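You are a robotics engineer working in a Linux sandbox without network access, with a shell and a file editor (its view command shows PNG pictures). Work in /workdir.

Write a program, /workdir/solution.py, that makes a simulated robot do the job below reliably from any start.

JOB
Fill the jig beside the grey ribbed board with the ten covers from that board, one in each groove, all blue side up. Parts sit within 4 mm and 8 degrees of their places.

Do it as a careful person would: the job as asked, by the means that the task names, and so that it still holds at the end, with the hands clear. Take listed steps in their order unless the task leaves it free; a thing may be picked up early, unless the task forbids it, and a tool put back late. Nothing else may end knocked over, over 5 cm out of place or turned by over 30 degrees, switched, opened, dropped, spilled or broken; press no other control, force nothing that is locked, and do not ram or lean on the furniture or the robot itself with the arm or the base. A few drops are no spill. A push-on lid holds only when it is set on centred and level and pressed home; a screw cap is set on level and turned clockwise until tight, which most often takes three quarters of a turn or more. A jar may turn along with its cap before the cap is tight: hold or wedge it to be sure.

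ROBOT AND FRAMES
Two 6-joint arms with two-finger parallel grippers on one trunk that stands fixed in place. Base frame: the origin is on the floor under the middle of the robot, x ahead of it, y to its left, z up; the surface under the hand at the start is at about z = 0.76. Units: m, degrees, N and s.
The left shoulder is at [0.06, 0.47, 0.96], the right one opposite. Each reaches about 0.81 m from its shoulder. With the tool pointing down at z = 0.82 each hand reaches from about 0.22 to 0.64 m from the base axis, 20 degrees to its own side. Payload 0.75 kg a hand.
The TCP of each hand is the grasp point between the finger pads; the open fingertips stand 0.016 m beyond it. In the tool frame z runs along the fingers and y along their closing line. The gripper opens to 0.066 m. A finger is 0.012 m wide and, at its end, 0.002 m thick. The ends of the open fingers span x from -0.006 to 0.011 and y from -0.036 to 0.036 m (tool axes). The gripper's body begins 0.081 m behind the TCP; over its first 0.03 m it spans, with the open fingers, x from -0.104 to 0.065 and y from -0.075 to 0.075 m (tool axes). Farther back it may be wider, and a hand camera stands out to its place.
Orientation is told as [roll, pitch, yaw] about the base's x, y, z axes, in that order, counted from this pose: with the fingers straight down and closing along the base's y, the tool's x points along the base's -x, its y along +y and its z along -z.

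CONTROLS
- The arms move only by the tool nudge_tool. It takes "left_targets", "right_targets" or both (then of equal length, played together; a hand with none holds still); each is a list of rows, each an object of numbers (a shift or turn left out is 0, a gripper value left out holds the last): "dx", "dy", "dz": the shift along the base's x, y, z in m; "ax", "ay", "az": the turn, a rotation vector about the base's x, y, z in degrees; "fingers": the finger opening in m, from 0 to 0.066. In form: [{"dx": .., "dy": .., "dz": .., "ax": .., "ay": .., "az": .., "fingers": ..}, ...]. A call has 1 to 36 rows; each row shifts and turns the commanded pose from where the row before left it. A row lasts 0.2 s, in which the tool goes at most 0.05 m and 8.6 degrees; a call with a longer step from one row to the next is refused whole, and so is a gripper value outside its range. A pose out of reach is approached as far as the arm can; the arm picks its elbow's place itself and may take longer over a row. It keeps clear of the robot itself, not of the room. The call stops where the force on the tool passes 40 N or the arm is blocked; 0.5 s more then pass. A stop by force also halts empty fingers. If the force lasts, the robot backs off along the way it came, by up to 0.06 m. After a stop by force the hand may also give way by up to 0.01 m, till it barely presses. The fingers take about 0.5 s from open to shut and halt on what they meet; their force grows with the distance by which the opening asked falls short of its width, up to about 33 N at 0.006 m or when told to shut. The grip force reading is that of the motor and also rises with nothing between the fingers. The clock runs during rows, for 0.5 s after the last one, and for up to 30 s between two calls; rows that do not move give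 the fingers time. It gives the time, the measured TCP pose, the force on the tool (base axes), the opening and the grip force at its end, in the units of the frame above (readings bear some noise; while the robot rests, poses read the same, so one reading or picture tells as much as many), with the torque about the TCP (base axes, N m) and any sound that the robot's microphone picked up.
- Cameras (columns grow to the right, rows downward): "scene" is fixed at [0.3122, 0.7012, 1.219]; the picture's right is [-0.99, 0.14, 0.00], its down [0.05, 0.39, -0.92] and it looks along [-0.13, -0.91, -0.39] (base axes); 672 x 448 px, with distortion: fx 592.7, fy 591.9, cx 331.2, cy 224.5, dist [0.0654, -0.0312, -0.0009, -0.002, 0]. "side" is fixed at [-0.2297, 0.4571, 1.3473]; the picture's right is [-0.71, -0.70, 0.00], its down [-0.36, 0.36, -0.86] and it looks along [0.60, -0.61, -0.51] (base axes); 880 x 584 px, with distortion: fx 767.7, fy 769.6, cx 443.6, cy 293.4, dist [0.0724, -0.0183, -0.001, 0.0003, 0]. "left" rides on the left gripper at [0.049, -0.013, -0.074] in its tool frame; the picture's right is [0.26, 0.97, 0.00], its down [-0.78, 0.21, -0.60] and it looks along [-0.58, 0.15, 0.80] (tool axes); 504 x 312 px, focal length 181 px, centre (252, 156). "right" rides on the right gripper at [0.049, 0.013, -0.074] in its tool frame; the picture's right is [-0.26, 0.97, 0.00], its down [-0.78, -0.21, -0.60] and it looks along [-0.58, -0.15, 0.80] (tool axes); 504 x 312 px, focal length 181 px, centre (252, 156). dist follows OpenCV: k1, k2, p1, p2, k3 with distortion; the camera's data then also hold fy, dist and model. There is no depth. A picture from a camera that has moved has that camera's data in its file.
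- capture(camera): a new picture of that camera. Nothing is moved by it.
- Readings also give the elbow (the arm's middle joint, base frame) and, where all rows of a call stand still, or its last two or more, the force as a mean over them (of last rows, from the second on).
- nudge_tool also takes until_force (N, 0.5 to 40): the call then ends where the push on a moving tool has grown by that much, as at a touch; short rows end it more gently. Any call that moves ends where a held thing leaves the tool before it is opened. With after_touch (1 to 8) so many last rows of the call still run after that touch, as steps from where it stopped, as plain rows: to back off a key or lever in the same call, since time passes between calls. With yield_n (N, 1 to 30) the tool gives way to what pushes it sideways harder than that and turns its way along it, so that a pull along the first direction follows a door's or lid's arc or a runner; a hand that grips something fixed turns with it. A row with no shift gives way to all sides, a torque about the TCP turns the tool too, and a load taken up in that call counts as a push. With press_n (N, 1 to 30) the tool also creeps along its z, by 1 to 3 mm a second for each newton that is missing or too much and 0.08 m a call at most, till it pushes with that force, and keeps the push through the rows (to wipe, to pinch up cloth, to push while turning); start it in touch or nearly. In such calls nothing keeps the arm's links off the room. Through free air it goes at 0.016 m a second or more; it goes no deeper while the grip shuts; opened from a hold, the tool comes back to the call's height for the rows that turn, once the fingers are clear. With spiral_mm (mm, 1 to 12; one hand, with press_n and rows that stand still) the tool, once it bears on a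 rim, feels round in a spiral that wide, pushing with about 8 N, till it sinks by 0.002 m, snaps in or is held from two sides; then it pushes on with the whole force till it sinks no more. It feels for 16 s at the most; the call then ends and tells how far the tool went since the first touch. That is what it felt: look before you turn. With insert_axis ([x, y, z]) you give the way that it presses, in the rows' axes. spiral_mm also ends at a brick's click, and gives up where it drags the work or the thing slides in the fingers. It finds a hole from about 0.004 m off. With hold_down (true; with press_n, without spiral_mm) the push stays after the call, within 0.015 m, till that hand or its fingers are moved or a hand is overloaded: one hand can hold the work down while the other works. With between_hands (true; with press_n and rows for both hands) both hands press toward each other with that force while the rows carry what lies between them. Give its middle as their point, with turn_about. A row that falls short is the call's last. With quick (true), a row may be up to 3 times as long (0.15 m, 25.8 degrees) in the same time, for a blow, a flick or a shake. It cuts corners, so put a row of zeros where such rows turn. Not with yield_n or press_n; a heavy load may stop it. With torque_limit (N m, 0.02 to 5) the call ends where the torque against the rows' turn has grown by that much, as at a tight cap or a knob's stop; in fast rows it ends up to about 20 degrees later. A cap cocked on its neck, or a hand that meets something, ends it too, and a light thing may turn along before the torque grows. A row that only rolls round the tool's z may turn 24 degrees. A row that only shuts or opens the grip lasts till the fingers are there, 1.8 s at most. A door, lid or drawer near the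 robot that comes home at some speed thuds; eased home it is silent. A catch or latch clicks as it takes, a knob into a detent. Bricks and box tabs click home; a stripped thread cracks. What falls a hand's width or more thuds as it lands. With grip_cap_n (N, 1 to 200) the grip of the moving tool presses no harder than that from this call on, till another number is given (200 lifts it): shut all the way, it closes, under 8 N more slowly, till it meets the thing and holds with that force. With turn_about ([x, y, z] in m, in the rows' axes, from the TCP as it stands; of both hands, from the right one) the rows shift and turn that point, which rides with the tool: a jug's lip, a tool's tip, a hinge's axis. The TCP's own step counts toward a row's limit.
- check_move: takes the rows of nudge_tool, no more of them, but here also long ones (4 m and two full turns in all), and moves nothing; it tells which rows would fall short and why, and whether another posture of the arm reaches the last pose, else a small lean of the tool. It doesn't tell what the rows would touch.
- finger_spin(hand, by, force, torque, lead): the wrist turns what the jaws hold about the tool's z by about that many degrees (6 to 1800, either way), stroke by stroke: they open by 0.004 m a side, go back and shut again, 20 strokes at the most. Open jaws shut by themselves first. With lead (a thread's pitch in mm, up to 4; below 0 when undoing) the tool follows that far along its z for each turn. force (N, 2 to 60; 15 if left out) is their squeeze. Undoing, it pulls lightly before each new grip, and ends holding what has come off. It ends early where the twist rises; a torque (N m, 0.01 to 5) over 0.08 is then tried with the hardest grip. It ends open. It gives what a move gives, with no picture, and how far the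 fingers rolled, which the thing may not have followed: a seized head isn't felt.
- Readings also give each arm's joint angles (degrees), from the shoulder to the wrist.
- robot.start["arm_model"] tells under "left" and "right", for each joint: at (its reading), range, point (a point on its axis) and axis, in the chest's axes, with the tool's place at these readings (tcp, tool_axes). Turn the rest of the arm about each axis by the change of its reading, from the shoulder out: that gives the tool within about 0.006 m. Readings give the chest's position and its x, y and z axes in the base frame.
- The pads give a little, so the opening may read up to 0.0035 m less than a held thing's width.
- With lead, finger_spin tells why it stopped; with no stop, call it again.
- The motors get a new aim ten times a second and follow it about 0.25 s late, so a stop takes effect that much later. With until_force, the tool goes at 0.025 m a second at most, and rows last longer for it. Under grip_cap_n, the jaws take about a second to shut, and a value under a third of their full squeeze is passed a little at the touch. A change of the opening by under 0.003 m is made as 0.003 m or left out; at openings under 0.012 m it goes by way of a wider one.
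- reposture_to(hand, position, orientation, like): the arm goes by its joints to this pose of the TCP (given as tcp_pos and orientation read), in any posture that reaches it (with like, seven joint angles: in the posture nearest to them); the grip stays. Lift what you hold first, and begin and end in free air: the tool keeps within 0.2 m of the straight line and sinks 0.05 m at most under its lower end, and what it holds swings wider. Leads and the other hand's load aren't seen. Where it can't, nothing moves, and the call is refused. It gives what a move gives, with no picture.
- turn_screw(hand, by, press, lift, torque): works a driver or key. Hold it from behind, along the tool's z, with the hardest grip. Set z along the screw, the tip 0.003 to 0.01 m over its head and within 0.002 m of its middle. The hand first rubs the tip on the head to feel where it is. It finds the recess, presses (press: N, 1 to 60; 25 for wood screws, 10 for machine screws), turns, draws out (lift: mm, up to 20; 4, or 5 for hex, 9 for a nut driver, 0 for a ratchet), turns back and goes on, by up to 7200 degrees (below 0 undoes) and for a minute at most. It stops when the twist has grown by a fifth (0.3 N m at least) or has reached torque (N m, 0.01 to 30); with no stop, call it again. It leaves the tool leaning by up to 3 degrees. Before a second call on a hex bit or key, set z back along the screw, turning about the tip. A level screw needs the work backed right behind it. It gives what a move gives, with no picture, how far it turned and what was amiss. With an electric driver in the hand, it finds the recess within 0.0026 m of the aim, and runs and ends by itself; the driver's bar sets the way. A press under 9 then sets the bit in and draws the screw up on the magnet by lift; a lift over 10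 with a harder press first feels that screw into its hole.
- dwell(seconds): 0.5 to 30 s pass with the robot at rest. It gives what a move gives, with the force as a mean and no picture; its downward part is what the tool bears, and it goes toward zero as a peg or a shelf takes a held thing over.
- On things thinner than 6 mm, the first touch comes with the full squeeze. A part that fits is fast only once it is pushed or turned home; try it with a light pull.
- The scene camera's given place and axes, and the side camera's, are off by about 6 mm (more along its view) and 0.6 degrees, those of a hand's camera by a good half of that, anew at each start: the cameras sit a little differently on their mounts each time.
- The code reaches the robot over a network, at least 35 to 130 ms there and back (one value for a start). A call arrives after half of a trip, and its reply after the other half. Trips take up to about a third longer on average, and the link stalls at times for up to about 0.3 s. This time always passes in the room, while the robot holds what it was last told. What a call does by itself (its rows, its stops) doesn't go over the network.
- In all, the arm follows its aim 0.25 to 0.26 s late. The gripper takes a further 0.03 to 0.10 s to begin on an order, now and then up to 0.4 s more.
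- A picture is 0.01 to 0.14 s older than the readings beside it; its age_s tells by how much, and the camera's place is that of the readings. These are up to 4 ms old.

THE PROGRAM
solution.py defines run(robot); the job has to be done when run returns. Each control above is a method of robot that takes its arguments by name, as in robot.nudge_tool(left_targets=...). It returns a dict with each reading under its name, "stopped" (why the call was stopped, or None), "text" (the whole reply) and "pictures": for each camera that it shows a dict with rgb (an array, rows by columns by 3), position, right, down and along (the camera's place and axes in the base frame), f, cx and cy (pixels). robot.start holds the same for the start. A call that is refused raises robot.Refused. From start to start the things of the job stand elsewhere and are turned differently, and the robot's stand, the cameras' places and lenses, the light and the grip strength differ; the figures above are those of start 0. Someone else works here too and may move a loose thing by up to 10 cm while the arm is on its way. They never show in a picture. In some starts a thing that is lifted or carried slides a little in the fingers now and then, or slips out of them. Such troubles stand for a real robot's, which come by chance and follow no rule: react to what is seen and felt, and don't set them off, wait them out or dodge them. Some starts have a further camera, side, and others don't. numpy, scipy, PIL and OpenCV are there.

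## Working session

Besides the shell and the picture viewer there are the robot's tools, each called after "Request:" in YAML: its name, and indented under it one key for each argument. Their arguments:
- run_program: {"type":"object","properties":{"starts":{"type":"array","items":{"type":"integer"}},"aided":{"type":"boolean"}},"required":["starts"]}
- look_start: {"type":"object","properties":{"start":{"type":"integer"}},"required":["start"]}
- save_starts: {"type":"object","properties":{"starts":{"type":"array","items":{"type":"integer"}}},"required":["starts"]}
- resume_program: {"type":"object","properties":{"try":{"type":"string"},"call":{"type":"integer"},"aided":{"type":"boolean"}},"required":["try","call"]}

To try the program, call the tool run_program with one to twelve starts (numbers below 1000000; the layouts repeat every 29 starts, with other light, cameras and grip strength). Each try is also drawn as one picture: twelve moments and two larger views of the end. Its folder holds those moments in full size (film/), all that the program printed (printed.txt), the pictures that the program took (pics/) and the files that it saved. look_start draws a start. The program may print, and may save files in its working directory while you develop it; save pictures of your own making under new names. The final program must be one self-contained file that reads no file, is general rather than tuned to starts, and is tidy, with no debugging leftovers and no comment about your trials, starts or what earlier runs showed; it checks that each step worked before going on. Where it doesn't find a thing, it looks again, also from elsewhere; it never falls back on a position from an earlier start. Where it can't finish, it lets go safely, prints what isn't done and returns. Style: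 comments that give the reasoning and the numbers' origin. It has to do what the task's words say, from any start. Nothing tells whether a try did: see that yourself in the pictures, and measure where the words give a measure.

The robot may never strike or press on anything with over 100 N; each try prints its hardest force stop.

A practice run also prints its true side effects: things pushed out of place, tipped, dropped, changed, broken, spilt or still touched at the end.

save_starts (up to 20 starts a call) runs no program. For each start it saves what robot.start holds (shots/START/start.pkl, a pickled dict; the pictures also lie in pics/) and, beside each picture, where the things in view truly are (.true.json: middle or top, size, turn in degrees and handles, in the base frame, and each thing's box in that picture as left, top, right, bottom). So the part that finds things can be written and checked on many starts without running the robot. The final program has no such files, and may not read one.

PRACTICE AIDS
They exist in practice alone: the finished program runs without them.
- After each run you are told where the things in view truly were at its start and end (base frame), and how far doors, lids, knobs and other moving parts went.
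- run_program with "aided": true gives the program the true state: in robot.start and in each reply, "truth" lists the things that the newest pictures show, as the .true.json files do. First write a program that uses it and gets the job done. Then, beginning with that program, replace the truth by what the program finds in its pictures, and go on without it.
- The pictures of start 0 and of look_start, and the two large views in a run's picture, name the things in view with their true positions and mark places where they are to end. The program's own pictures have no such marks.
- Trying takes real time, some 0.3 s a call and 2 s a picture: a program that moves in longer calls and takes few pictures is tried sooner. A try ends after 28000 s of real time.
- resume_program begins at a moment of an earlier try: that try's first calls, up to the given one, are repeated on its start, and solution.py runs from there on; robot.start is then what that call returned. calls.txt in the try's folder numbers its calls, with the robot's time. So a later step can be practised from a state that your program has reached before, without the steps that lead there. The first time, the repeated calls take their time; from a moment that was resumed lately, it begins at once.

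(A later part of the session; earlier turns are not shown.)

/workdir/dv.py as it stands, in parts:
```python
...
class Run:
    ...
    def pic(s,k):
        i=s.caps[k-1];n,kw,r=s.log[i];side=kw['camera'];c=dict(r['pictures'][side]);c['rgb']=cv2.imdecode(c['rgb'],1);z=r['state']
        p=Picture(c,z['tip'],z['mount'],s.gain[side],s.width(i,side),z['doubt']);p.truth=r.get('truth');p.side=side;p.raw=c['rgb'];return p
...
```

```bash
cd /workdir && cat src/50_job.py
```

```text
# ---------------------------------------------------------------------------
# The job
# ---------------------------------------------------------------------------

HOVER = 25 * MM          # the last look before a grip or a release is taken from this far
PICK_WIDTH = 24 * MM     # 5 mm to spare on each side, and the neighbours are 26 mm away
RELEASE_WIDTH = 15.5 * MM
HANDOVER_WIDTH = 45 * MM
GRIP_OFFSET = 9 * MM     # off the middle: clear of the ribs, and with room for the other hand
HAND_GAP = 19 * MM       # between two hands on one cover; their fingertips are 10 mm wide
LEANS = np.arange(-30, 31, 5) * DEG   # about the closing line; 15 degrees give 55 mm more reach
DETOUR = 25              # what putting a cover down and taking it up again counts, like degrees of lean
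HALF_TURN = spin(z=np.pi)
BENCH = [np.array([x, y]) for x in (0.3, 0.45) for y in np.arange(-0.3, 0.31, 0.15)]   # places to search
MAT_SPOTS = [pose((x, y, TABLE), (0, 0, np.pi / 2))
             for x in np.arange(0.28, 0.44, 0.03) for y in np.arange(-0.09, 0.1, 0.03)]


class Cover:
    """A cover whose frame lies in its rim, with z toward the side that the hand sees."""

    def __init__(self, T, blue):
        self.pose, self.blue = T, blue
        self.gripped_at = T     # for one in the fingers: where it was before it may have slid
        self.deep = False       # so far between the fingers that it would fall too far into its groove

    def corners(self):
        depth = -COVER_THICK if self.blue else COVER_THICK
        return apply(self.pose, [[x, y, z] for x in (-33 * MM, 33 * MM) for y in (-7 * MM, 7 * MM) for z in (0, depth)])


def grasp(blue, lean, offset=GRIP_OFFSET):
    """The tip's pose in a cover's frame. The pads have to span the 2.3 mm of straight wall at the rim,
    but in the jig each millimetre beyond that adds to the cover's fall."""
    depth = 2.7 * MM - 2.5 * MM * abs(np.sin(lean)) if blue else 1.2 * MM
    return shift(offset, 0, -depth) @ FINGERS_DOWN @ spin(y=lean)


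def grasps(blue):
    return np.array([grasp(blue, lean) for lean in LEANS])


def both_ways(poses):
    """Each pose, and next to it the same turned by half a turn."""
    return np.array([T @ turn for T in poses for turn in (np.eye(4), HALF_TURN)]).reshape(-1, 4, 4)


def within(T, half, points):
    return (np.abs(apply(inv(T), points)[..., :2]) < half).all(-1)


def distance(T, point):
    return np.linalg.norm(T[:2, 3] - point[:2])


def fingertips(tip, width):
    """Points under the ends of both fingers, on their way from this opening to a cover's width."""
    return apply(tip, [[x, side * y, 0] for x in np.linspace(-4.6 * MM, 5.5 * MM, 5) for side in (1, -1)
                       for y in np.linspace(COVER_HALF[1] + MM, width / 2 + 3 * MM, 4)])


class Job:
    def __init__(self, robot):
        self.left, self.right = self.arms = Arm(robot, "left"), Arm(robot, "right")
        self.board = self.jig = None
        self.loose = []                # covers that lie about; those on the board move with it
        self.filled = np.zeros(len(GROOVES), bool)
        self.parked = set()
        self.taken_spots = []          # resting places that turned out not to be free
        self.misses = []               # (arm, place) of grips that failed

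    def other(self, arm):
        return self.right if arm is self.left else self.left

    def park(self, arm):
        if arm not in self.parked:
            arm.pass_through(shift(0.31, 0.38 * arm.outward, 1.0) @ FINGERS_DOWN)
            self.parked.add(arm)

    def use(self, arm):
        """The arms share the middle of the bench, so only one works there at a time."""
        self.park(self.other(arm))
        self.parked.discard(arm)

    # What lies where

    def on_board(self, T):
        return within(self.board, BOARD_HALF + 10 * MM, T[:3, 3])

    def seat(self, groove):
        return self.jig @ shift(0, GROOVES[groove], SEAT)

    def ground(self, points, without=None):
        """The height of what lies under each point, leaving out a cover at the given pose."""
        height = np.full(points.shape[:-1], TABLE)
        height[within(self.board, BOARD_HALF, points)] = TABLE + 3 * MM
        for x in (-57, -19, 19, 57):
            height[within(self.board @ shift(x * MM), [2.5 * MM, 96 * MM], points)] = BOARD_TOP
        if self.jig is not None:
            height[within(self.jig, JIG_HALF, points)] = JIG_TOP
            for groove in np.flatnonzero(self.filled):
                height[within(self.seat(groove), COVER_HALF + MM, points)] = JIG_TOP + SEAT
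        for cover in self.loose:
            if cover is not without:
                under = within(cover.pose, COVER_HALF, points)
                height[under] = np.maximum(height[under], cover.pose[2, 3] + (0 if cover.blue else COVER_THICK))
        return height

    def resting(self, picture, T, blue, without):
        """The pose of a cover seen at T if it rests on what lies under it: it bridges the
        two supports, one on each side of its middle, that hold the middle highest."""
        T = pose(T[:3, 3], (0, 0, heading(T)))
        s = np.arange(0.5, 28, 1) * MM
        ahead, behind = (self.ground(apply(T, np.outer(s * side, [1, 0, 0])), without) for side in (1, -1))
        slope = (ahead[:, None] - behind) / (s[:, None] + s)
        middle = behind + slope * s - 0.002 * np.abs(slope)
        best = np.unravel_index(middle.argmax(), middle.shape)
        return picture.along_ray(T, middle[best] + blue * COVER_THICK) @ spin(y=-np.arctan(slope[best]))

    def measure(self, picture, T, blue, without=None):
        """The cover at about pose T, or None if no cover's outline is there."""
        for _ in range(2):
            fit = fit_cover(picture, self.resting(picture, T, blue, without), blue,
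                            picture.spread(4 * MM, 6 * DEG, 0.5 * MM, 1 * DEG))
            T = fit.pose
        note("    cover", blue, T[:3, 3] / MM, round(heading(T) / DEG), fit.count, round(fit.share, 2))  # DEV
        # A cover fills 40 % of this rectangle; the edge of an orange jig fills far more.
        alone = blue or picture.shares(T, COVER_HALF + 6 * MM)[3] < 0.58
        return Cover(T, blue) if fit.count >= 18 and fit.share > 0.65 and alone else None

    def gather(self, picture, around, half, wanted):
        """Note the covers in a rectangle that aren't known yet."""
        plane = pose((*around[:2, 3], BOARD_TOP + 2 * MM), (0, 0, heading(around)))
        for blue in (True, False):
            for T in spot_covers(picture, plane, half, blue):
                cover = wanted(T) and self.measure(picture, T, blue)
                if cover and not any(within(known.pose, [25 * MM, 9 * MM], cover.pose[:3, 3]) for known in self.loose):
                    self.loose.append(cover)

    def see_board(self, arm, picture, around, radius):
        known = self.board is not None
        fits = find_boards(picture, pose(around[:3, 3], (0, 0, heading(self.board) if known else 0)), radius, 40 if known else 90)
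        if not fits:
            return False
        board = arm.level(picture, max(fits, key=lambda fit: fit.count), BOARD_TOP)
        if known:
            board = like_pose(board, self.board)
            for cover in self.loose:
                if self.on_board(cover.pose):
                    cover.pose = board @ inv(self.board) @ cover.pose
        self.board = board
        note("  board", board[:3, 3] / MM, round(heading(board) / DEG, 1))  # DEV
        return True

    def see_jig(self, arm, picture, around, radius):
        """Other jigs stand on the bench too: ours is the empty one nearest the board, and is then followed."""
        fits = find_jigs(picture, around, radius)
        if self.jig is None:
            last = self.board
            fits = [fit for fit in fits if picture.shares(fit.pose, JIG_HALF - 8 * MM)[2] < 0.05]
        else:
            last = self.jig
            fits = [fit for fit in fits if distance(fit.pose, last[:2, 3]) < 0.16]
        if not fits:
            return False
        fit = min(fits, key=lambda fit: distance(fit.pose, last[:2, 3]) - 0.2 * MM * fit.count)
        fit = refit_jig(picture, like_pose(fit.pose, last), np.flatnonzero(self.filled))
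        self.jig = arm.level(picture, fit, JIG_TOP)
        note("  jig", self.jig[:3, 3] / MM, round(heading(self.jig) / DEG, 1))  # DEV
        return True

    def is_seated(self, picture, groove):
        """Whether a cover lies in a groove, blue side up; the groove leaves it 2 mm of play lengthwise."""
        seat = self.seat(groove)
        if picture.shares(seat, COVER_HALF - [6 * MM, 2.5 * MM])[2] < 0.7:
            return False
        fit = fit_cover(picture, seat, True, picture.spread(2 * MM, 3 * DEG, 0.3 * MM, 0.5 * DEG))
        off = gap(np.eye(4), inv(seat) @ fit.pose)
        note("    seat", groove, off / np.repeat([MM, DEG], 3), fit.count, round(fit.share, 2))  # DEV
        return fit.count >= 12 and (np.abs(off[[0, 1, 5]]) < [3.7 * MM, 1.6 * MM, 2.5 * DEG]).all()

    def overview(self, point, height, arm=None):
        """A picture from above a point. The fingers hide least just ahead of the camera."""
        arm = arm or (self.left if point[1] > 0 else self.right)
        self.use(arm)
        ahead = np.array([min(point[0], 0.47), point[1]]) - arm.shoulder[:2]
        tips = arm.shoulder[:2] + unit(ahead) * min(np.linalg.norm(ahead) - 0.35 * height, 0.51)
        view = pose((*tips, TABLE + height), (0, 0, np.arctan2(ahead[1], ahead[0]))) @ FINGERS_DOWN
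        arm.go(view, None if arm.held else OPEN)
        return arm, self.look(arm)

    def seek(self, see, guess, arm=None):
        """Look for the board or the jig where it should be, then farther and farther from there."""
        for point in [guess] + sorted(BENCH, key=lambda point: np.linalg.norm(point - guess)):
            viewer, picture = self.overview(point, 0.23, arm)
            if see(viewer, picture, shift(*point), 0.15):
                return viewer, picture
        raise Setback("the board or the jig isn't to be seen")

    def inspect_jig(self):
        """Which grooves are filled, seen from close above; any other cover there counts as loose."""
        for _ in range(3):
            arm = min(self.arms, key=lambda arm: distance(self.jig, arm.shoulder))
            self.use(arm)
            views = both_ways([self.jig]) @ shift(-GRIP_OFFSET, 0, 0.11) @ grasps(True)[:, None]
            effort = arm.effort(views) + np.abs(LEANS[:, None]) / DEG
            arm.go(views[np.unravel_index(effort.argmin(), effort.shape)], OPEN)
            picture = arm.look()
            if self.see_jig(arm, picture, self.jig, 0.04):
                self.filled = np.array([self.is_seated(picture, groove) for groove in range(len(GROOVES))])
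                self.loose = [cover for cover in self.loose if not within(self.jig, JIG_HALF, cover.pose[:3, 3])]
                for groove in np.flatnonzero(self.filled):
                    picture.hide(Cover(self.seat(groove), True).corners())
                self.gather(picture, self.jig, JIG_HALF + 10 * MM, lambda T: True)
                note(" filled", self.filled.astype(int))  # DEV
                return
            self.seek(self.see_jig, self.jig[:2, 3])
        raise Setback("the jig isn't to be seen from close above")

    def take_stock(self, last_place):
        """Find all ten covers: in the jig, on the board, or else on the mat, starting from a place."""
        self.loose = []
        if self.jig is not None:
            self.inspect_jig()
        # The hand's cameras see the bench in front of the robot from about its middle.
        guess = np.array([0.36, 0.08]) if self.board is None else self.board[:2, 3]
        _, picture = self.seek(self.see_board, guess)
        if distance(self.board, guess) > 0.05:
            _, picture = self.seek(self.see_board, self.board[:2, 3])
        self.gather(picture, self.board, BOARD_HALF + 10 * MM, self.on_board)
        if self.jig is None:
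            self.seek(self.see_jig, self.board[:2, 3] - [0, 0.18])

        for point in [last_place] + sorted(BENCH, key=lambda point: np.linalg.norm(point - last_place)):
            if len(self.loose) + self.filled.sum() >= len(GROOVES):
                break
            _, picture = self.overview(point, 0.2)

            # Covers in trays and other jigs aren't ours: a stray one has mat round it.
            def stray(T):
                return not self.on_board(T) and picture.shares(T, COVER_HALF + 12 * MM)[1] > 0.25

            self.gather(picture, shift(*point), np.full(2, 0.13), stray)
        note(" stock", len(self.loose), self.filled.sum())  # DEV

    def look(self, arm):
        """A picture. If the hand holds a cover, its place in the fingers is measured anew, as it may slide."""
        picture = arm.look()
        if arm.held:
            expected = picture.tip @ arm.held.gripped_at
            pivot = inv(arm.held.gripped_at)[:3, 3] * [1, 0, 0]
            # The jaws fix the cover across; it can only slide and swing between them.
            spread = [5 * MM, 0.4 * MM, (2.5 if arm.held.deep else 1.2) * MM, 1 * DEG, 4 * DEG, 0.7 * DEG]
            fits = [fit_cover(picture, expected, arm.held.blue, spread, expected @ shift(x * MM) @ spin(y=a * DEG), pivot)
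                    for x, a in ((0, 0), (-5, 0), (5, 0), (0, -10), (0, 10))]
            fit = max(fits, key=lambda fit: fit.count + 2 * (fit is fits[0]))
            note("   held", gap(np.eye(4), inv(expected) @ fit.pose) / np.repeat([MM, DEG], 3), "tip in cover", inv(inv(picture.tip) @ fit.pose)[:3, 3] / MM, fit.count, round(fit.share, 2), fit.doubt / np.repeat([MM, DEG], 3))  # DEV
            if fit.count >= 15:
                arm.held.pose = inv(picture.tip) @ fit.pose
                slid = gap(expected, fit.pose)
                if np.linalg.norm(slid[:3]) > 2.5 * MM or np.linalg.norm(slid[3:]) > 4 * DEG:
                    arm.held.gripped_at = arm.held.pose
            picture.hide(apply(picture.tip, arm.held.corners()))
        return picture

    # Planning

    def grooves(self):
        """The grooves that are still empty and have nothing lying over them."""
        def free(groove):
            line = apply(self.seat(groove), np.outer(np.linspace(-30, 30, 13) * MM, [1, 0, 0]))
            return not any(within(cover.pose, COVER_HALF + 5 * MM, line).any() for cover in self.loose)

        return [groove for groove in np.flatnonzero(~self.filled) if free(groove)]

    def spots(self):
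        """Free resting places for a cover: on the board's ribs, or on the mat."""
        def free(T):
            area = apply(T, [[x * MM, y * MM, 0] for x in range(-42, 43, 7) for y in range(-24, 25, 6)])
            return self.ground(area).max() <= T[2, 3] + MM and all(distance(T, spot) > 0.02 for spot in self.taken_spots)

        slots = [self.board @ shift(x, y) for x in ROWS for y in SLOTS]
        return [T @ shift(z=COVER_THICK) for T in slots + MAT_SPOTS if free(T)]

    def to_grooves(self, arm, grips):
        """The effort for each free groove, both ways round (rows), and each grip (columns)."""
        return arm.effort(both_ways([self.seat(groove) for groove in self.grooves()])[:, None] @ grips)

    def to_spots(self, arm, grips, spots):
        """The same for resting places, counting in the way from there to the jig with the better arm."""
        places, onward = both_ways(spots)[:, None], np.full(len(spots), 2e3)
        for helper in self.arms:
            rest = self.to_grooves(helper, grasps(True)).min(0, initial=1e3) + np.abs(LEANS) / DEG
            ways = (helper.effort(places @ grasps(True)) + rest).reshape(-1, 2 * len(LEANS))
            onward = np.minimum(onward, ways.min(1))
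        # On the ribs the fingertips have more room than on the mat.
        on_mat = places[:, 0, 2, 3] < BOARD_TOP
        return arm.effort(places @ grips) + (DETOUR + np.repeat(onward, 2) + 5 * on_mat)[:, None]

    def onward(self, arm):
        """For each lean, the effort from a blue cover in this hand to the jig."""
        grips = grasps(True)
        ways = np.vstack([self.to_grooves(arm, grips), self.to_spots(arm, grips, self.spots())])
        return ways.min(0, initial=3e3) + np.abs(LEANS) / DEG

    def choose(self):
        """The easiest cover to deal with next, with the arm, the way round and the lean to take it."""
        onward = {arm: self.onward(arm) for arm in self.arms}
        options = []
        for cover in self.loose:
            # One that lies over the jig is in the way of the others.
            urgency = 500 * within(self.jig, JIG_HALF + 5 * MM, cover.pose[:3, 3])
            for arm in self.arms:
                rest = onward[arm] if cover.blue else np.abs(LEANS) / DEG + 4 * DETOUR + onward[self.other(arm)].min()
                ways = both_ways([cover.pose])
                effort = arm.effort(ways[:, None] @ grasps(cover.blue)) + rest
                way, lean = np.unravel_index(effort.argmin(), effort.shape)
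                misses = sum(missed is arm and distance(cover.pose, place) < 0.02 for missed, place in self.misses)
                options.append((effort[way, lean] + 30 * misses - urgency, arm, cover, ways[way], LEANS[lean]))
        effort, arm, cover, cover.pose, lean = min(options, key=lambda option: option[0])
        if effort == np.inf:
            raise Setback("no loose cover is within reach")
        note("choose", arm.side, cover.blue, cover.pose[:3, 3] / MM, round(heading(cover.pose) / DEG), "lean", round(lean / DEG), "effort", round(effort))  # DEV
        return arm, cover, lean

    # Handling

    def clear_grip(self, cover, lean):
        """A grip and an opening with which the fingertips touch nothing but the cover."""
        options = []
        for width in (PICK_WIDTH, PICK_WIDTH - 5 * MM):
            for slide in np.array([0, -3, 3, -6, 6, -9, -12]) * MM:
                tip = cover.pose @ grasp(cover.blue, lean, GRIP_OFFSET + slide)
                points = fingertips(tip, width)
                rise = max((self.ground(points, cover) + 0.4 * MM - points[:, 2]).max(), 0)
                options.append((rise + 0.03 * (abs(slide) + PICK_WIDTH - width), shift(z=min(rise, 1.5 * MM)) @ tip, width))
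        return min(options, key=lambda option: option[0])[1:]

    def pick(self, arm, cover, lean):
        self.use(arm)
        tip, width = self.clear_grip(cover, lean)
        for _ in range(4):
            arm.go(shift(z=HOVER) @ tip, width)
            picture = arm.look()
            if self.on_board(cover.pose):
                self.see_board(arm, picture, self.board, 0.04)
            near = spot_covers(picture, cover.pose, np.full(2, 20 * MM), cover.blue, 30)
            seen = self.measure(picture, min(near, key=lambda T: distance(T, cover.pose[:2, 3]), default=cover.pose),
                                cover.blue, cover)
            if seen is None:
                raise Setback("a cover isn't where it was")
            cover.pose = seen.pose
            tip, width = self.clear_grip(cover, lean)
            away = gap(shift(z=HOVER) @ tip, arm.tip)
            note("  away", away / np.repeat([MM, DEG], 3))  # DEV
            if np.linalg.norm(away[:3]) < 10 * MM and np.linalg.norm(away[3:]) < 8 * DEG:
                break
        else:
            raise Setback("the hand doesn't get above the cover")
        self.misses.append((arm, cover.pose[:2, 3]))
        for _ in range(3):
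            arm.settle(tip, [2 * MM, 1.5 * MM, 0.6 * MM], width)
            arm.set_fingers(0.0)
            # The shoulder may slip while the fingers shut, which leaves them too high on the cover.
            note("  shut", arm.width, apply(inv(tip), arm.tip[:3, 3]) / MM)  # DEV
            if arm.tip[2, 3] < tip[2, 3] + 1.1 * MM:
                break
            arm.set_fingers(width)
        if not arm.grips_cover():
            raise Setback("the fingers didn't close on a cover")
        self.loose.remove(cover)
        arm.held = centred(inv(arm.tip) @ cover.pose, cover.blue)
        arm.withdraw([0, 0, HOVER])
        self.misses.pop()
        self.look(arm)

    def release_pose(self, arm, place, below):
        """The tip's pose that holds the cover right over a place, the fingertips just above a height."""
        tip = place @ inv(arm.held.pose)
        return shift(z=max(below + 2 * MM - fingertips(tip, RELEASE_WIDTH)[:, 2].min(), 1.5 * MM)) @ tip

    def let_go(self, arm):
        arm.held = None
        arm.set_fingers(RELEASE_WIDTH)
        arm.withdraw([0, 0, HOVER])

    def fill(self, arm, groove, way):
        """Only 2 mm are left between seated covers, too little for a finger. So the cover is let go
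        with its belly in the groove's mouth and the fingertips just above its neighbours."""
        def target():
            return self.release_pose(arm, self.seat(groove) @ (HALF_TURN if way else np.eye(4)), JIG_TOP + SEAT)

        note("fill", arm.side, groove, way)  # DEV
        arm.go(shift(z=HOVER) @ target())
        for attempt in range(9):
            picture = self.look(arm)
            if not self.see_jig(arm, picture, self.jig, 0.04) and not self.see_jig(arm, picture, self.jig, 0.13):
                self.seek(self.see_jig, self.jig[:2, 3], arm)
                return
            tip = target()
            if arm.effort(tip, FULL_REACH) == np.inf:
                return
            miss = gap(np.eye(4), inv(self.seat(groove)) @ arm.tip @ inv(tip) @ self.seat(groove))
            note("  miss", miss / np.repeat([MM, DEG], 3), "fall", round(((tip @ arm.held.pose)[2, 3] - JIG_TOP - SEAT) / MM, 1))  # DEV
            if (np.abs(miss) < np.r_[2.2 * MM, 1.2 * MM, 1.0 * MM, 4 * DEG, 4 * DEG, 1.5 * DEG] * (1 + attempt / 10)).all():
                break
            if np.linalg.norm(miss[:2]) < 12 * MM and np.linalg.norm(miss[3:]) < 8 * DEG:
                arm.settle(tip, [1.7 * MM, 0.9 * MM, 0.7 * MM])
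            else:
                arm.go(shift(z=HOVER) @ tip)
        else:
            raise Setback("the cover doesn't come to its groove")
        self.let_go(arm)
        picture = arm.look()
        if not (self.see_jig(arm, picture, self.jig, 0.04) and self.is_seated(picture, groove)):
            raise Setback("a cover doesn't sit in its groove")
        self.filled[groove] = True

    def put_down(self, arm, place):
        """Leave the cover where the other arm can take it."""
        note("put", arm.side, place[:3, 3] / MM)  # DEV
        arm.go(shift(z=HOVER) @ place @ inv(arm.held.pose))
        picture = self.look(arm)
        if self.on_board(place):
            on_board = inv(self.board) @ place
            if not self.see_board(arm, picture, self.board, 0.04):
                self.seek(self.see_board, self.board[:2, 3], arm)
                return
            place = self.board @ on_board
            if distance(place @ inv(arm.held.pose), arm.tip[:2, 3]) > 15 * MM:
                return
            _, _, blue, orange = picture.shares(place, COVER_HALF + [3 * MM, 12 * MM])
            free = blue + orange < 0.1
        else:
            self.see_board(arm, picture, self.board, 0.04) or self.see_jig(arm, picture, self.jig, 0.04)
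            _, mat, blue, _ = picture.shares(place @ shift(z=-COVER_THICK), COVER_HALF + [8 * MM, 14 * MM])
            free = mat + blue > 0.9 and mat > 0.3
        if not free:
            self.taken_spots.append(place[:2, 3])
            return
        arm.settle(self.release_pose(arm, place, place[2, 3] - COVER_THICK), [2 * MM, 2 * MM, MM])
        self.let_go(arm)
        self.loose.append(Cover(place, True))

    def turn_over(self, giver):
        """The hands meet level and face to face, so the taker gets the cover from its blue side."""
        taker = self.other(giver)
        self.parked.clear()
        note("turn over", giver.side)  # DEV
        # 0.14 m up, the grippers' bodies clear the bench by 0.06 m.
        meeting = shift(0.33, np.clip(self.board[1, 3], -0.02, 0.12), TABLE + 0.14) @ spin(x=-np.pi / 2)
        if giver is self.right:
            meeting = meeting @ spin(y=np.pi)
        giver.go(meeting @ inv(giver.held.pose))
        self.look(giver)
        face = giver.tip @ giver.held.pose @ spin(y=np.pi)
        offset = np.clip(HAND_GAP - inv(giver.held.pose)[0, 3], GRIP_OFFSET, 20 * MM)
        # Seen against the other hand, the cover's distance is only known to 3 mm, so reach well past it.
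        grip = grasp(True, 0, offset) @ shift(z=4 * MM)

        taker.go(face @ grip @ shift(z=-0.1), HANDOVER_WIDTH)
        spread = np.array([15 * MM, 15 * MM, 12 * MM, 3 * DEG, 4 * DEG, 6 * DEG])
        for stand_off in (55 * MM, 20 * MM):
            taker.settle(face @ grip @ shift(z=-stand_off), np.full(3, 5 * MM), back=30 * MM)
            picture = taker.look()
            starts = spot_covers(picture, face, np.full(2, 30 * MM), True, 18) + [face]
            fit = max((fit_cover(picture, face, True, spread, T) for T in starts), key=lambda fit: fit.count)
            note("  face", gap(np.eye(4), inv(face) @ fit.pose) / np.repeat([MM, DEG], 3), fit.count, round(fit.share, 2), fit.doubt / np.repeat([MM, DEG], 3))  # DEV
            if fit.count < 20 or fit.share < 0.6:
                raise Setback("the cover isn't to be seen in the other hand")
            face, spread = fit.pose, np.hypot(fit.doubt, np.repeat([3 * MM, 0.5 * DEG], 3))
        taker.settle(face @ grip, [2 * MM, 1.2 * MM, 1.2 * MM], back=30 * MM)
        held = centred(inv(taker.tip) @ face, True)
        taker.set_fingers(0.0)
        if not taker.grips_cover():
            raise Setback("the second hand didn't close on the cover")
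        giver.held, taker.held, held.deep = None, held, True
        giver.set_fingers(HANDOVER_WIDTH)
        giver.withdraw(-0.06 * giver.tip[:3, 2])
        self.use(taker)
        self.look(taker)

    def deliver(self, arm):
        if not arm.held.blue:
            return self.turn_over(arm)
        grip, spots = inv(arm.held.pose)[None], self.spots()
        direct, detour = self.to_grooves(arm, grip), self.to_spots(arm, grip, spots)
        if not arm.held.deep and direct.min(initial=np.inf) < detour.min(initial=np.inf):
            self.fill(arm, self.grooves()[direct.argmin() // 2], direct.argmin() % 2)
        elif detour.min(initial=np.inf) < np.inf:
            self.put_down(arm, both_ways(spots)[detour.argmin()])
        else:
            raise Setback("there is no place within reach for the cover")

    def back_off(self):
        """After a setback: an empty hand opens and draws back from whatever it is at."""
        for arm in sorted(self.arms, key=lambda arm: arm.held is not None):
            if arm not in self.parked:
                level = arm.tip[2, 2] > -0.5
                if not arm.held:
                    arm.set_fingers(HANDOVER_WIDTH if level else max(arm.width, RELEASE_WIDTH))
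                arm.withdraw(-0.05 * arm.tip[:3, 2] if level else [0, 0, HOVER])

    def work(self):
        for arm in self.arms:
            arm.take_over()
        stock_taken, setbacks, last_place, upset = False, 0, np.array([0.33, 0.0]), False
        for _ in range(200):
            try:
                if upset:
                    self.back_off()
                    upset = False
                holder = next((arm for arm in self.arms if arm.held), None)
                if holder:
                    self.deliver(holder)
                elif self.filled.all():
                    self.inspect_jig()
                    if self.filled.all():
                        break
                elif not stock_taken or not self.loose:
                    self.take_stock(last_place)
                    stock_taken = True
                    if not self.loose and not self.filled.all():
                        raise Setback("a cover isn't to be found")
                else:
                    self.pick(*self.choose())
            except Setback as setback:
                print(f"Setback: {setback}.")
                stock_taken, setbacks = False, setbacks + 1
                last_place = next((arm.tip[:2, 3] for arm in self.arms if arm not in self.parked), last_place)
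                if setbacks > 6:
                    break
                upset = True
        for arm in self.arms:
            self.park(arm)
        print(f"{self.filled.sum()} of {len(GROOVES)} grooves are filled.")


def centred(T, blue):
    """A cover at T in the tip frame, once the jaws have shut on it: midway between them and square to them."""
    return Cover(shift(T[0, 3], 0, T[2, 3]) @ FINGERS_DOWN @ spin(y=np.arctan2(T[2, 0], -T[0, 0])), blue)


def run(robot):
    Job(robot).work()
```

```bash
cd /workdir && cat dv.py && echo ------- && cat pv.py && echo ------- && cat tr.py && echo ------ && cat th.py && echo ----- && cat lg.py && echo ----- && cat f1.py && ls runs
```

```text
"""offline helpers on top of the current sources"""
import pickle,sys
for _f in ('10_geom','30_vision','40_arm','50_job'): exec(open(f'/workdir/src/{_f}.py').read())
from mont import mont
np.set_printoptions(precision=2,suppress=True,linewidth=200)
QUIET=[True]
def note(*a):
    if not QUIET[0]: print(*a)
def trace(p): pass
class Run:
    def __init__(s,name):
        s.st,s.log=pickle.load(open(f'/workdir/runs/{name}/log.pkl','rb'))
        s.caps=[i for i,(n,kw,r) in enumerate(s.log) if n=='capture']
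        s.gain={k:white_balance(s.st['pictures'][k]['rgb']) for k in ('left','right')}
    def width(s,i,side):
        for n,kw,r in s.log[i::-1]:
            if side+'_width' in r: return r[side+'_width']
        return s.st[side+'_width']
    def pic(s,k):
        i=s.caps[k-1];n,kw,r=s.log[i];side=kw['camera'];c=dict(r['pictures'][side]);c['rgb']=cv2.imdecode(c['rgb'],1);z=r['state']
        p=Picture(c,z['tip'],z['mount'],s.gain[side],s.width(i,side),z['doubt']);p.truth=r.get('truth');p.side=side;p.raw=c['rgb'];return p
def draw(pic,os,z=3,crop=None):
    im=cv2.resize(getattr(pic,'raw',pic.rgb.astype(np.uint8)),None,fx=z,fy=z,interpolation=cv2.INTER_CUBIC)
    for o in os:
        for p in o['u']: cv2.circle(im,tuple(((p+.5)*z).clip(-1e4,1e4).astype(int).tolist()),1,(255,0,255),-1)
        for p,r in zip(o['tgt'],o['r']): cv2.circle(im,tuple(((p+.5)*z).astype(int).tolist()),1,(255,255,0) if abs(r)<.7 else (255,0,0),-1)
    if crop: im=im[crop[1]*z:crop[3]*z,crop[0]*z:crop[2]*z]
    return im
def cls(p):
    c=p.classes;return (c[...,:1]*128+c[...,1:2]*[-128,30,-128]+c[...,2:3]*[-128,-60,127]+c[...,3:]*[127,0,-128]).astype(np.uint8)
U=np.repeat([MM,DEG],3)
-------
"""pv.py RUN n1 n2 ... : montage of the program's pictures (1-based)."""
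import sys,pickle,cv2,numpy as np
from mont import mont
run=sys.argv[1]; st,log=pickle.load(open(f'runs/{run}/log.pkl','rb'))
P=[cv2.imdecode(r['pictures'][kw['camera']]['rgb'],1) for n,kw,r in log if n=='capture']
z=float(sys.argv[2]); ims=[]
for a in sys.argv[3:]:
    im=P[int(a)-1].copy(); cv2.putText(im,a,(3,14),0,.5,(255,255,0),1); ims.append(im)
mont(ims,'v/pv.png',cols=min(len(ims),max(1,int(1600/(504*z)))),z=z)
-------
"""tr.py RUN: true cover poses in the jig frame whenever they change (aided runs)"""
from dv import *
R=Run(sys.argv[1]);last={};jig=None
for i,(n,kw,r) in enumerate(R.log):
    for t in r.get('truth') or []:
        if 'jig number eight' in t['name'] or (jig is None and 'jig' in t['name']): jig=pose(t['centre'],(0,0,t['yaw']*DEG))
    for t in r.get('truth') or []:
        if 'moulded' in t['name'] and jig is not None:
            x,y,z=apply(inv(jig),t['centre'])/MM
            if abs(x)<40 and abs(y)<90 and z<10.5:
                g=int(np.abs(GROOVES/MM-y).argmin());v=(round(float(x),1),round(float(y-GROOVES[g]/MM),1),round(float(z),1),t['yaw'],t['tilt'])
                if last.get(g)!=v: print(i+1,n,'groove',g,v);last[g]=v
------
"""th.py RUN a b: the held cover's truth next to the readings"""
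from dv import *
R=Run(sys.argv[1]);last=dict(R.st)
for i,(n,kw,r) in enumerate(R.log):
    last.update({k:v for k,v in r.items() if k.startswith(('left_','right_'))})
    if not int(sys.argv[2])<=i+1<=int(sys.argv[3]): continue
    side='left' if 'left_targets' in kw or 'left' in (kw.get('hand'),kw.get('camera')) else 'right'
    tcp=np.array(last[side+'_tcp_pos']);C=[t for t in r.get('truth') or [] if 'moulded' in t['name']]
    t=min(C,key=lambda t:np.linalg.norm(t['centre']-tcp),default=None)
    rows=kw.get(side+'_targets',[])
    print(i+1,n[:7],side[0],len(rows),rows[0].get('fingers','') if rows else '',r.get('t'),tcp*1e3,last[side+'_orientation'],last[side+'_width'],last[side+'_gripper_force'],t and (np.array(t['centre'])*1e3-tcp*1e3,t['yaw'],t['tilt']),(r.get('stopped') or '')[:60])
-----
"""lg.py RUN a b : the calls a..b (1-based count as in notes)"""
import sys,pickle,numpy as np
st,log=pickle.load(open(f'runs/{sys.argv[1]}/log.pkl','rb'))
for i in range(int(sys.argv[2]),int(sys.argv[3])+1):
    n,kw,r=log[i-1]
    if n=='capture': print(i,'capture',kw['camera']); continue
    side='left' if 'left_targets' in kw or kw.get('hand')=='left' else 'right'
    rows=kw.get(side+'_targets',[])
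    print(i,n,side,len(rows),'f',rows[0].get('fingers') if rows else None,'t',r.get('t'),r.get(side+'_tcp_pos'),r.get(side+'_orientation'),'w',r.get(side+'_width'),r.get(side+'_gripper_force'),'F',r.get(side+'_wrist_force'),r.get('stopped'), r['text'][-150:] if len(sys.argv)>4 else '')
-----
from dv import *
R=Run('015_start7');ims=[]
for k,T in ((22,pose((.3413,-.1464,.776),(0,0,163.9*DEG))),(23,pose((.3402,-.1465,.776),(0,0,163.6*DEG)))):
    p=R.pic(k)
    fits=find_jigs(p,T,.04)
    for f in fits: print(k,f.pose[:3,3]/MM,heading(f.pose)/DEG,f.count,f.share,f.doubt/U)
    d0=p.debug
    f=refit_jig(p,like_pose(fits[0].pose,T),[7,8,9]);print(f.pose[:3,3]/MM,f.count,f.share)
    ims.append(draw(p,[p.debug],4,(200,0,504,200)))
mont(ims,'v/f1.png',cols=1,z=1)
002_start1
004_start0
005_start0
006_start0
006_start1
006_start2
007_start0
008_start0
009_start0
009_start15
009_start24
009_start27
009_start3
009_start30
011_start0
012_start0
013_start0
013_start3
014_start0
014_start3
015_start1
015_start2
015_start4
015_start5
015_start6
015_start7
016_start2
016_start4
016_start6
016_start7
017_start2
017_start6
```

```bash
cd /workdir && python3 pv.py 015_start2 1.5 3 4 7 8 9 23 && cat mont.py
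```

```text
import sys
from PIL import Image,ImageDraw
def mont(files,out,cols=3,z=1.0,crop=None):
    ims=[]
    for f in files:
        im=Image.open(f).convert('RGB') if isinstance(f,str) else Image.fromarray(f)
        if crop: im=im.crop(crop)
        im=im.resize((int(im.width*z),int(im.height*z)),Image.BICUBIC)
        if isinstance(f,str): ImageDraw.Draw(im).text((2,2),f.split('/')[-1],fill=(255,255,0))
        ims.append(im)
    w=max(i.width for i in ims);h=max(i.height for i in ims)
    W=Image.new('RGB',(w*cols,h*((len(ims)+cols-1)//cols)))
    for i,im in enumerate(ims): W.paste(im,((i%cols)*w,(i//cols)*h))
    W.save(out)
if __name__=='__main__':
    mont(sys.argv[4:],sys.argv[1],int(sys.argv[2]),float(sys.argv[3]))
```

View /workdir/v/pv.png

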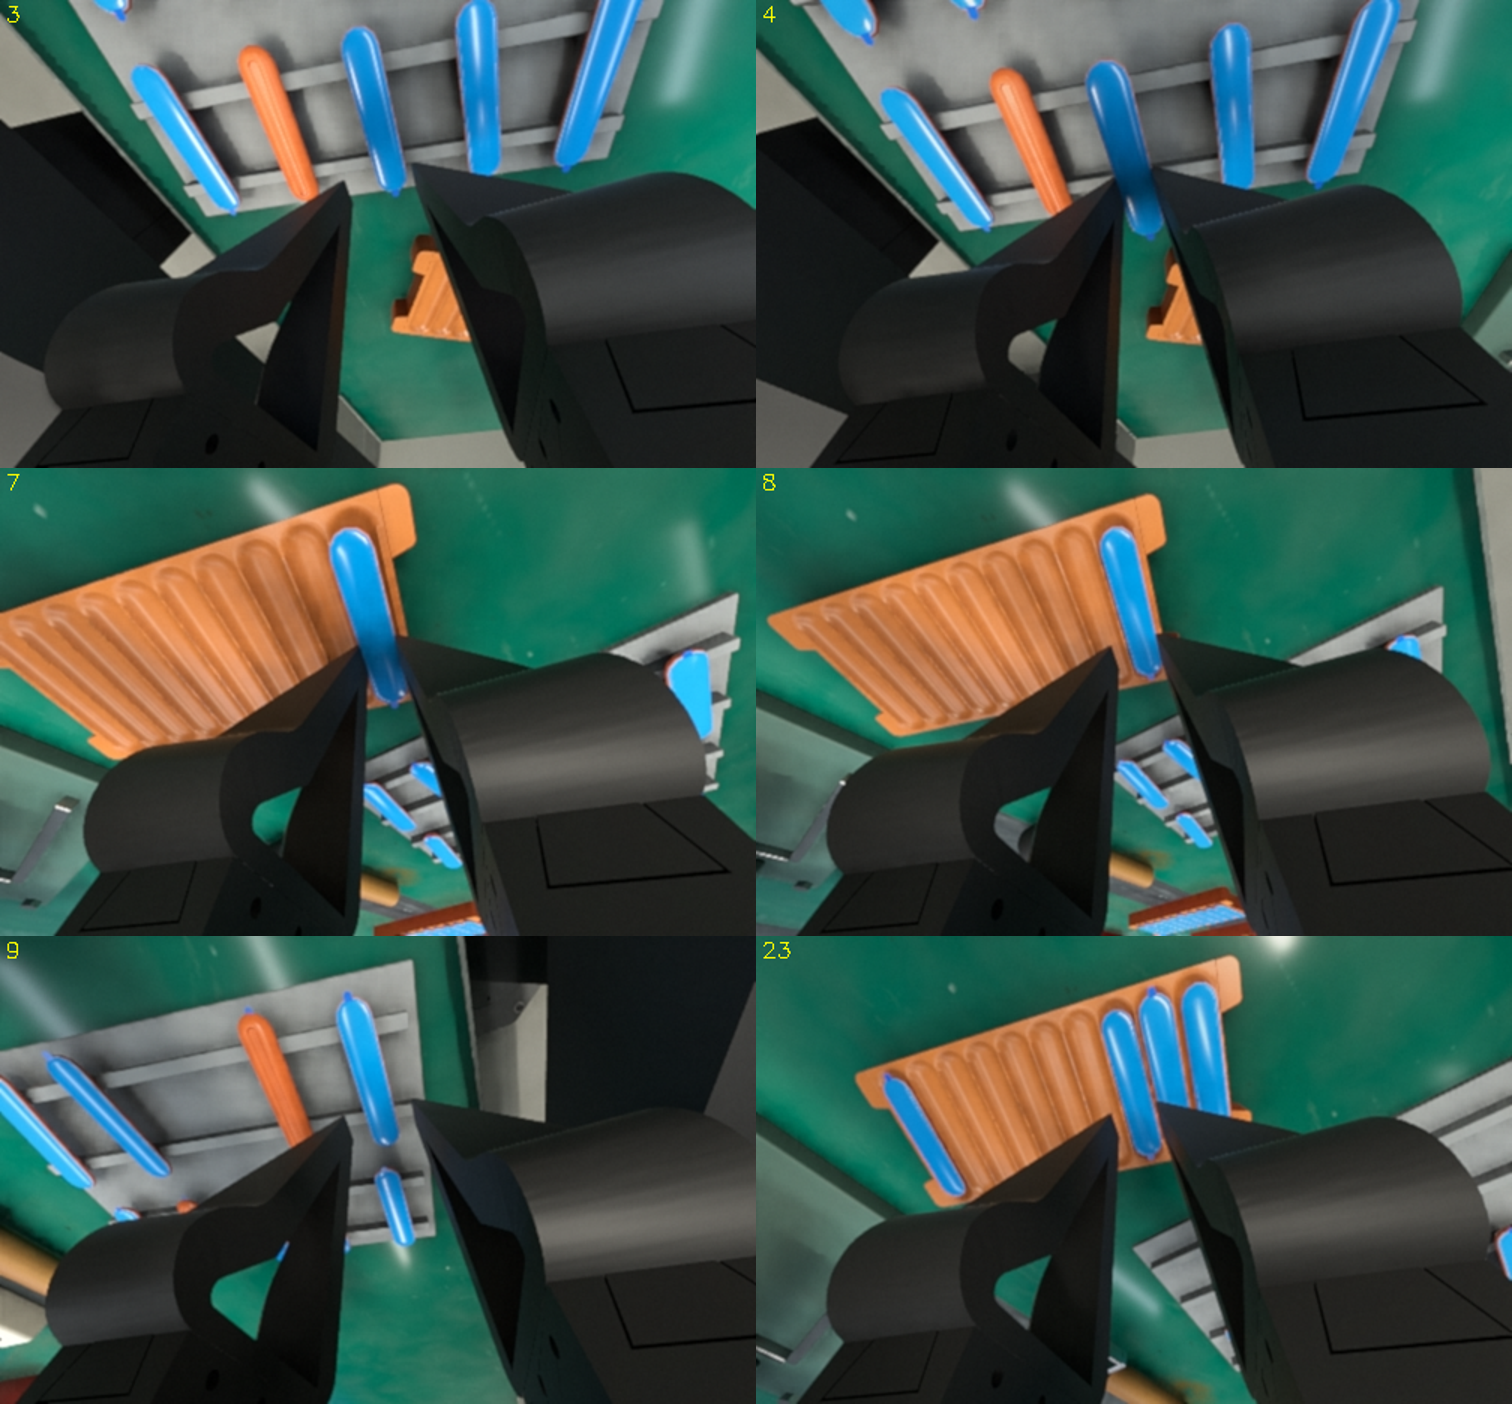

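```bash
cd /workdir && cat g1.py && cat h1.py && python3 - <<'E'
from dv import *
R=Run('015_start4');p=R.pic(3)
for t in p.truth: print(t)
E
```

```text
"""collect (q, true pose of the hand) from jig/board fits started at the truth with broad priors"""
from dv import *
class Rb:
    def __init__(s,st): s.start=st
def collect(name):
    R=Run(name);arms={s:Arm(Rb(R.st),s) for s in ('left','right')};last=dict(R.st);out=[];k=0;tr={}
    for i,(n,kw,r) in enumerate(R.log):
        last.update({a:v for a,v in r.items() if a.startswith(('left_','right_'))})
        for t in r.get('truth') or []:
            if 'number eight' in t['name']: tr['jig']=pose((*t['centre'][:2],JIG_TOP),(0,0,t['yaw']*DEG))
            if t['name']=='ribbed board' and t['centre'][1]<.3: tr['board']=pose((*t['centre'][:2],BOARD_TOP),(0,0,t['yaw']*DEG))
        if n!='capture': continue
        k+=1;p=R.pic(k);a=arms[p.side];a.read(last)
        if p.tip[2,2]>-.5: continue
        p.doubt=np.array([5*MM,3*DEG])
        if 8.5*MM<a.width<14*MM: p.hide(apply(p.tip,[[x,y,z] for x in(-30*MM,48*MM) for y in(-8*MM,8*MM) for z in(-6*MM,4*MM)]))
        for what in tr:
            T0=tr[what]
            if distance(T0,p.tip[:2,3])>(.11 if p.tip[2,3]<.9 else .2): continue
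            fs=(find_jigs if what=='jig' else find_boards)(p,T0,.04,12)
            if not fs: continue
            f=max(fs,key=lambda f:f.count)
            if f.share<.8 or f.doubt[2]>1.3*MM or distance(f.pose,T0[:2,3])>.04: continue
            T=like_pose(f.pose,T0);true=T0@inv(T)@p.tip
            out.append(dict(k=k,side=p.side,q=a.q.copy(),true=true,read=a.forward(a.q)[0],J=a.forward(a.q)[1],doubt=f.doubt,what=what))
    return out
if __name__=='__main__':
    D={n:collect(n) for n in sys.argv[1:]}
    pickle.dump(D,open('g1_%s.pkl'%sys.argv[1],'wb'))
from dv import *
import re
for name in sys.argv[1:]:
    R=Run(name);txt=open(f'runs/{name}/printed.txt').read();last=dict(R.st);reads=[]
    for n,kw,r in R.log:
        last.update({k:v for k,v in r.items() if k.startswith(('left_','right_'))});reads.append(dict(last))
    out={'left':[],'right':[]}
    for m in re.finditer(r'\[(\d+)\]   miss \[([^\]]*)\] fall (\S+)',txt):
        i=int(m[1])-1;miss=np.array(m[2].split(),float);n,kw,r=R.log[i];side=kw['camera'];tcp=np.array(reads[i][side+'_tcp_pos'])
        if miss[2]>4: continue
        t=max([t for t in r['truth'] if 'moulded' in t['name'] and np.linalg.norm(np.array(t['centre'])-tcp)<.04],key=lambda t:t['centre'][2])
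        out[side].append(round(778+float(m[3])+miss[2]-(t['centre'][2]*1e3+2.5),1))
    print(name,{k:np.array(v) for k,v in out.items()})
{'name': 'grooved jig number eight', 'centre': [0.37, -0.08, 0.768], 'size': [0.072, 0.168, 0.016], 'yaw': -90.0, 'tilt': 0, 'foot_top_z': [0.76, 0.776]}
{'name': 'moulded cover', 'centre': [0.283, 0.103, 0.773], 'size': [0.062, 0.013, 0.005], 'yaw': -91.0, 'tilt': 0, 'foot_top_z': [0.771, 0.776]}
{'name': 'moulded cover', 'centre': [0.277, 0.028, 0.773], 'size': [0.062, 0.013, 0.005], 'yaw': -90.0, 'tilt': 0, 'foot_top_z': [0.771, 0.776]}
{'name': 'moulded cover', 'centre': [0.322, 0.1, 0.773], 'size': [0.062, 0.013, 0.005], 'yaw': -97.0, 'tilt': 0, 'foot_top_z': [0.771, 0.776]}
{'name': 'moulded cover', 'centre': [0.316, 0.024, 0.773], 'size': [0.062, 0.013, 0.005], 'yaw': -93.0, 'tilt': 180, 'foot_top_z': [0.771, 0.776]}
{'name': 'moulded cover', 'centre': [0.361, 0.099, 0.773], 'size': [0.062, 0.013, 0.005], 'yaw': -93.0, 'tilt': 0, 'foot_top_z': [0.771, 0.776]}
{'name': 'moulded cover', 'centre': [0.355, 0.019, 0.773], 'size': [0.062, 0.013, 0.005], 'yaw': -90.0, 'tilt': 0, 'foot_top_z': [0.771, 0.776]}
{'name': 'moulded cover', 'centre': [0.4, 0.096, 0.773], 'size': [0.062, 0.013, 0.005], 'yaw': -96.0, 'tilt': 180, 'foot_top_z': [0.771, 0.776]}
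{'name': 'moulded cover', 'centre': [0.394, 0.017, 0.773], 'size': [0.062, 0.013, 0.005], 'yaw': -88.0, 'tilt': 0, 'foot_top_z': [0.771, 0.776]}
{'name': 'moulded cover', 'centre': [0.439, 0.09, 0.773], 'size': [0.062, 0.013, 0.005], 'yaw': -101.0, 'tilt': 0, 'foot_top_z': [0.771, 0.776]}
{'name': 'moulded cover', 'centre': [0.432, 0.013, 0.773], 'size': [0.062, 0.013, 0.005], 'yaw': -100.0, 'tilt': 0, 'foot_top_z': [0.771, 0.776]}
{'name': 'ribbed board', 'centre': [0.358, 0.059, 0.765], 'size': [0.15, 0.2, 0.011], 'yaw': -95.0, 'tilt': 0, 'foot_top_z': [0.76, 0.771]}
{'name': 'roller wheel', 'centre': [0.51, 0.0, 0.775], 'moves': 'turns', 'axis': [1.0, 0.0, 0.0], 'pivot': [0.51, 0.0, 0.775], 'now': 0.4, 'shut_open': [0.0, 360.0]}
{'name': 'hand roller', 'centre': [0.51, 0.063, 0.772], 'size': [0.135, 0.046, 0.024], 'yaw': -90.0, 'tilt': 0, 'foot_top_z': [0.76, 0.785]}
{'name': 'plastic cover', 'centre': [0.499, 0.444, 0.776], 'size': [0.062, 0.013, 0.005], 'yaw': -94.0, 'tilt': 0, 'foot_top_z': [0.773, 0.778]}
{'name': 'clear key', 'centre': [0.61, 0.078, 0.786], 'handles': [[0.61, 0.078, 0.787]], 'moves': 'slides', 'axis': [0.0, 0.0, -1.0], 'now': -0.0, 'shut_open': [0.0, 0.002]}
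```

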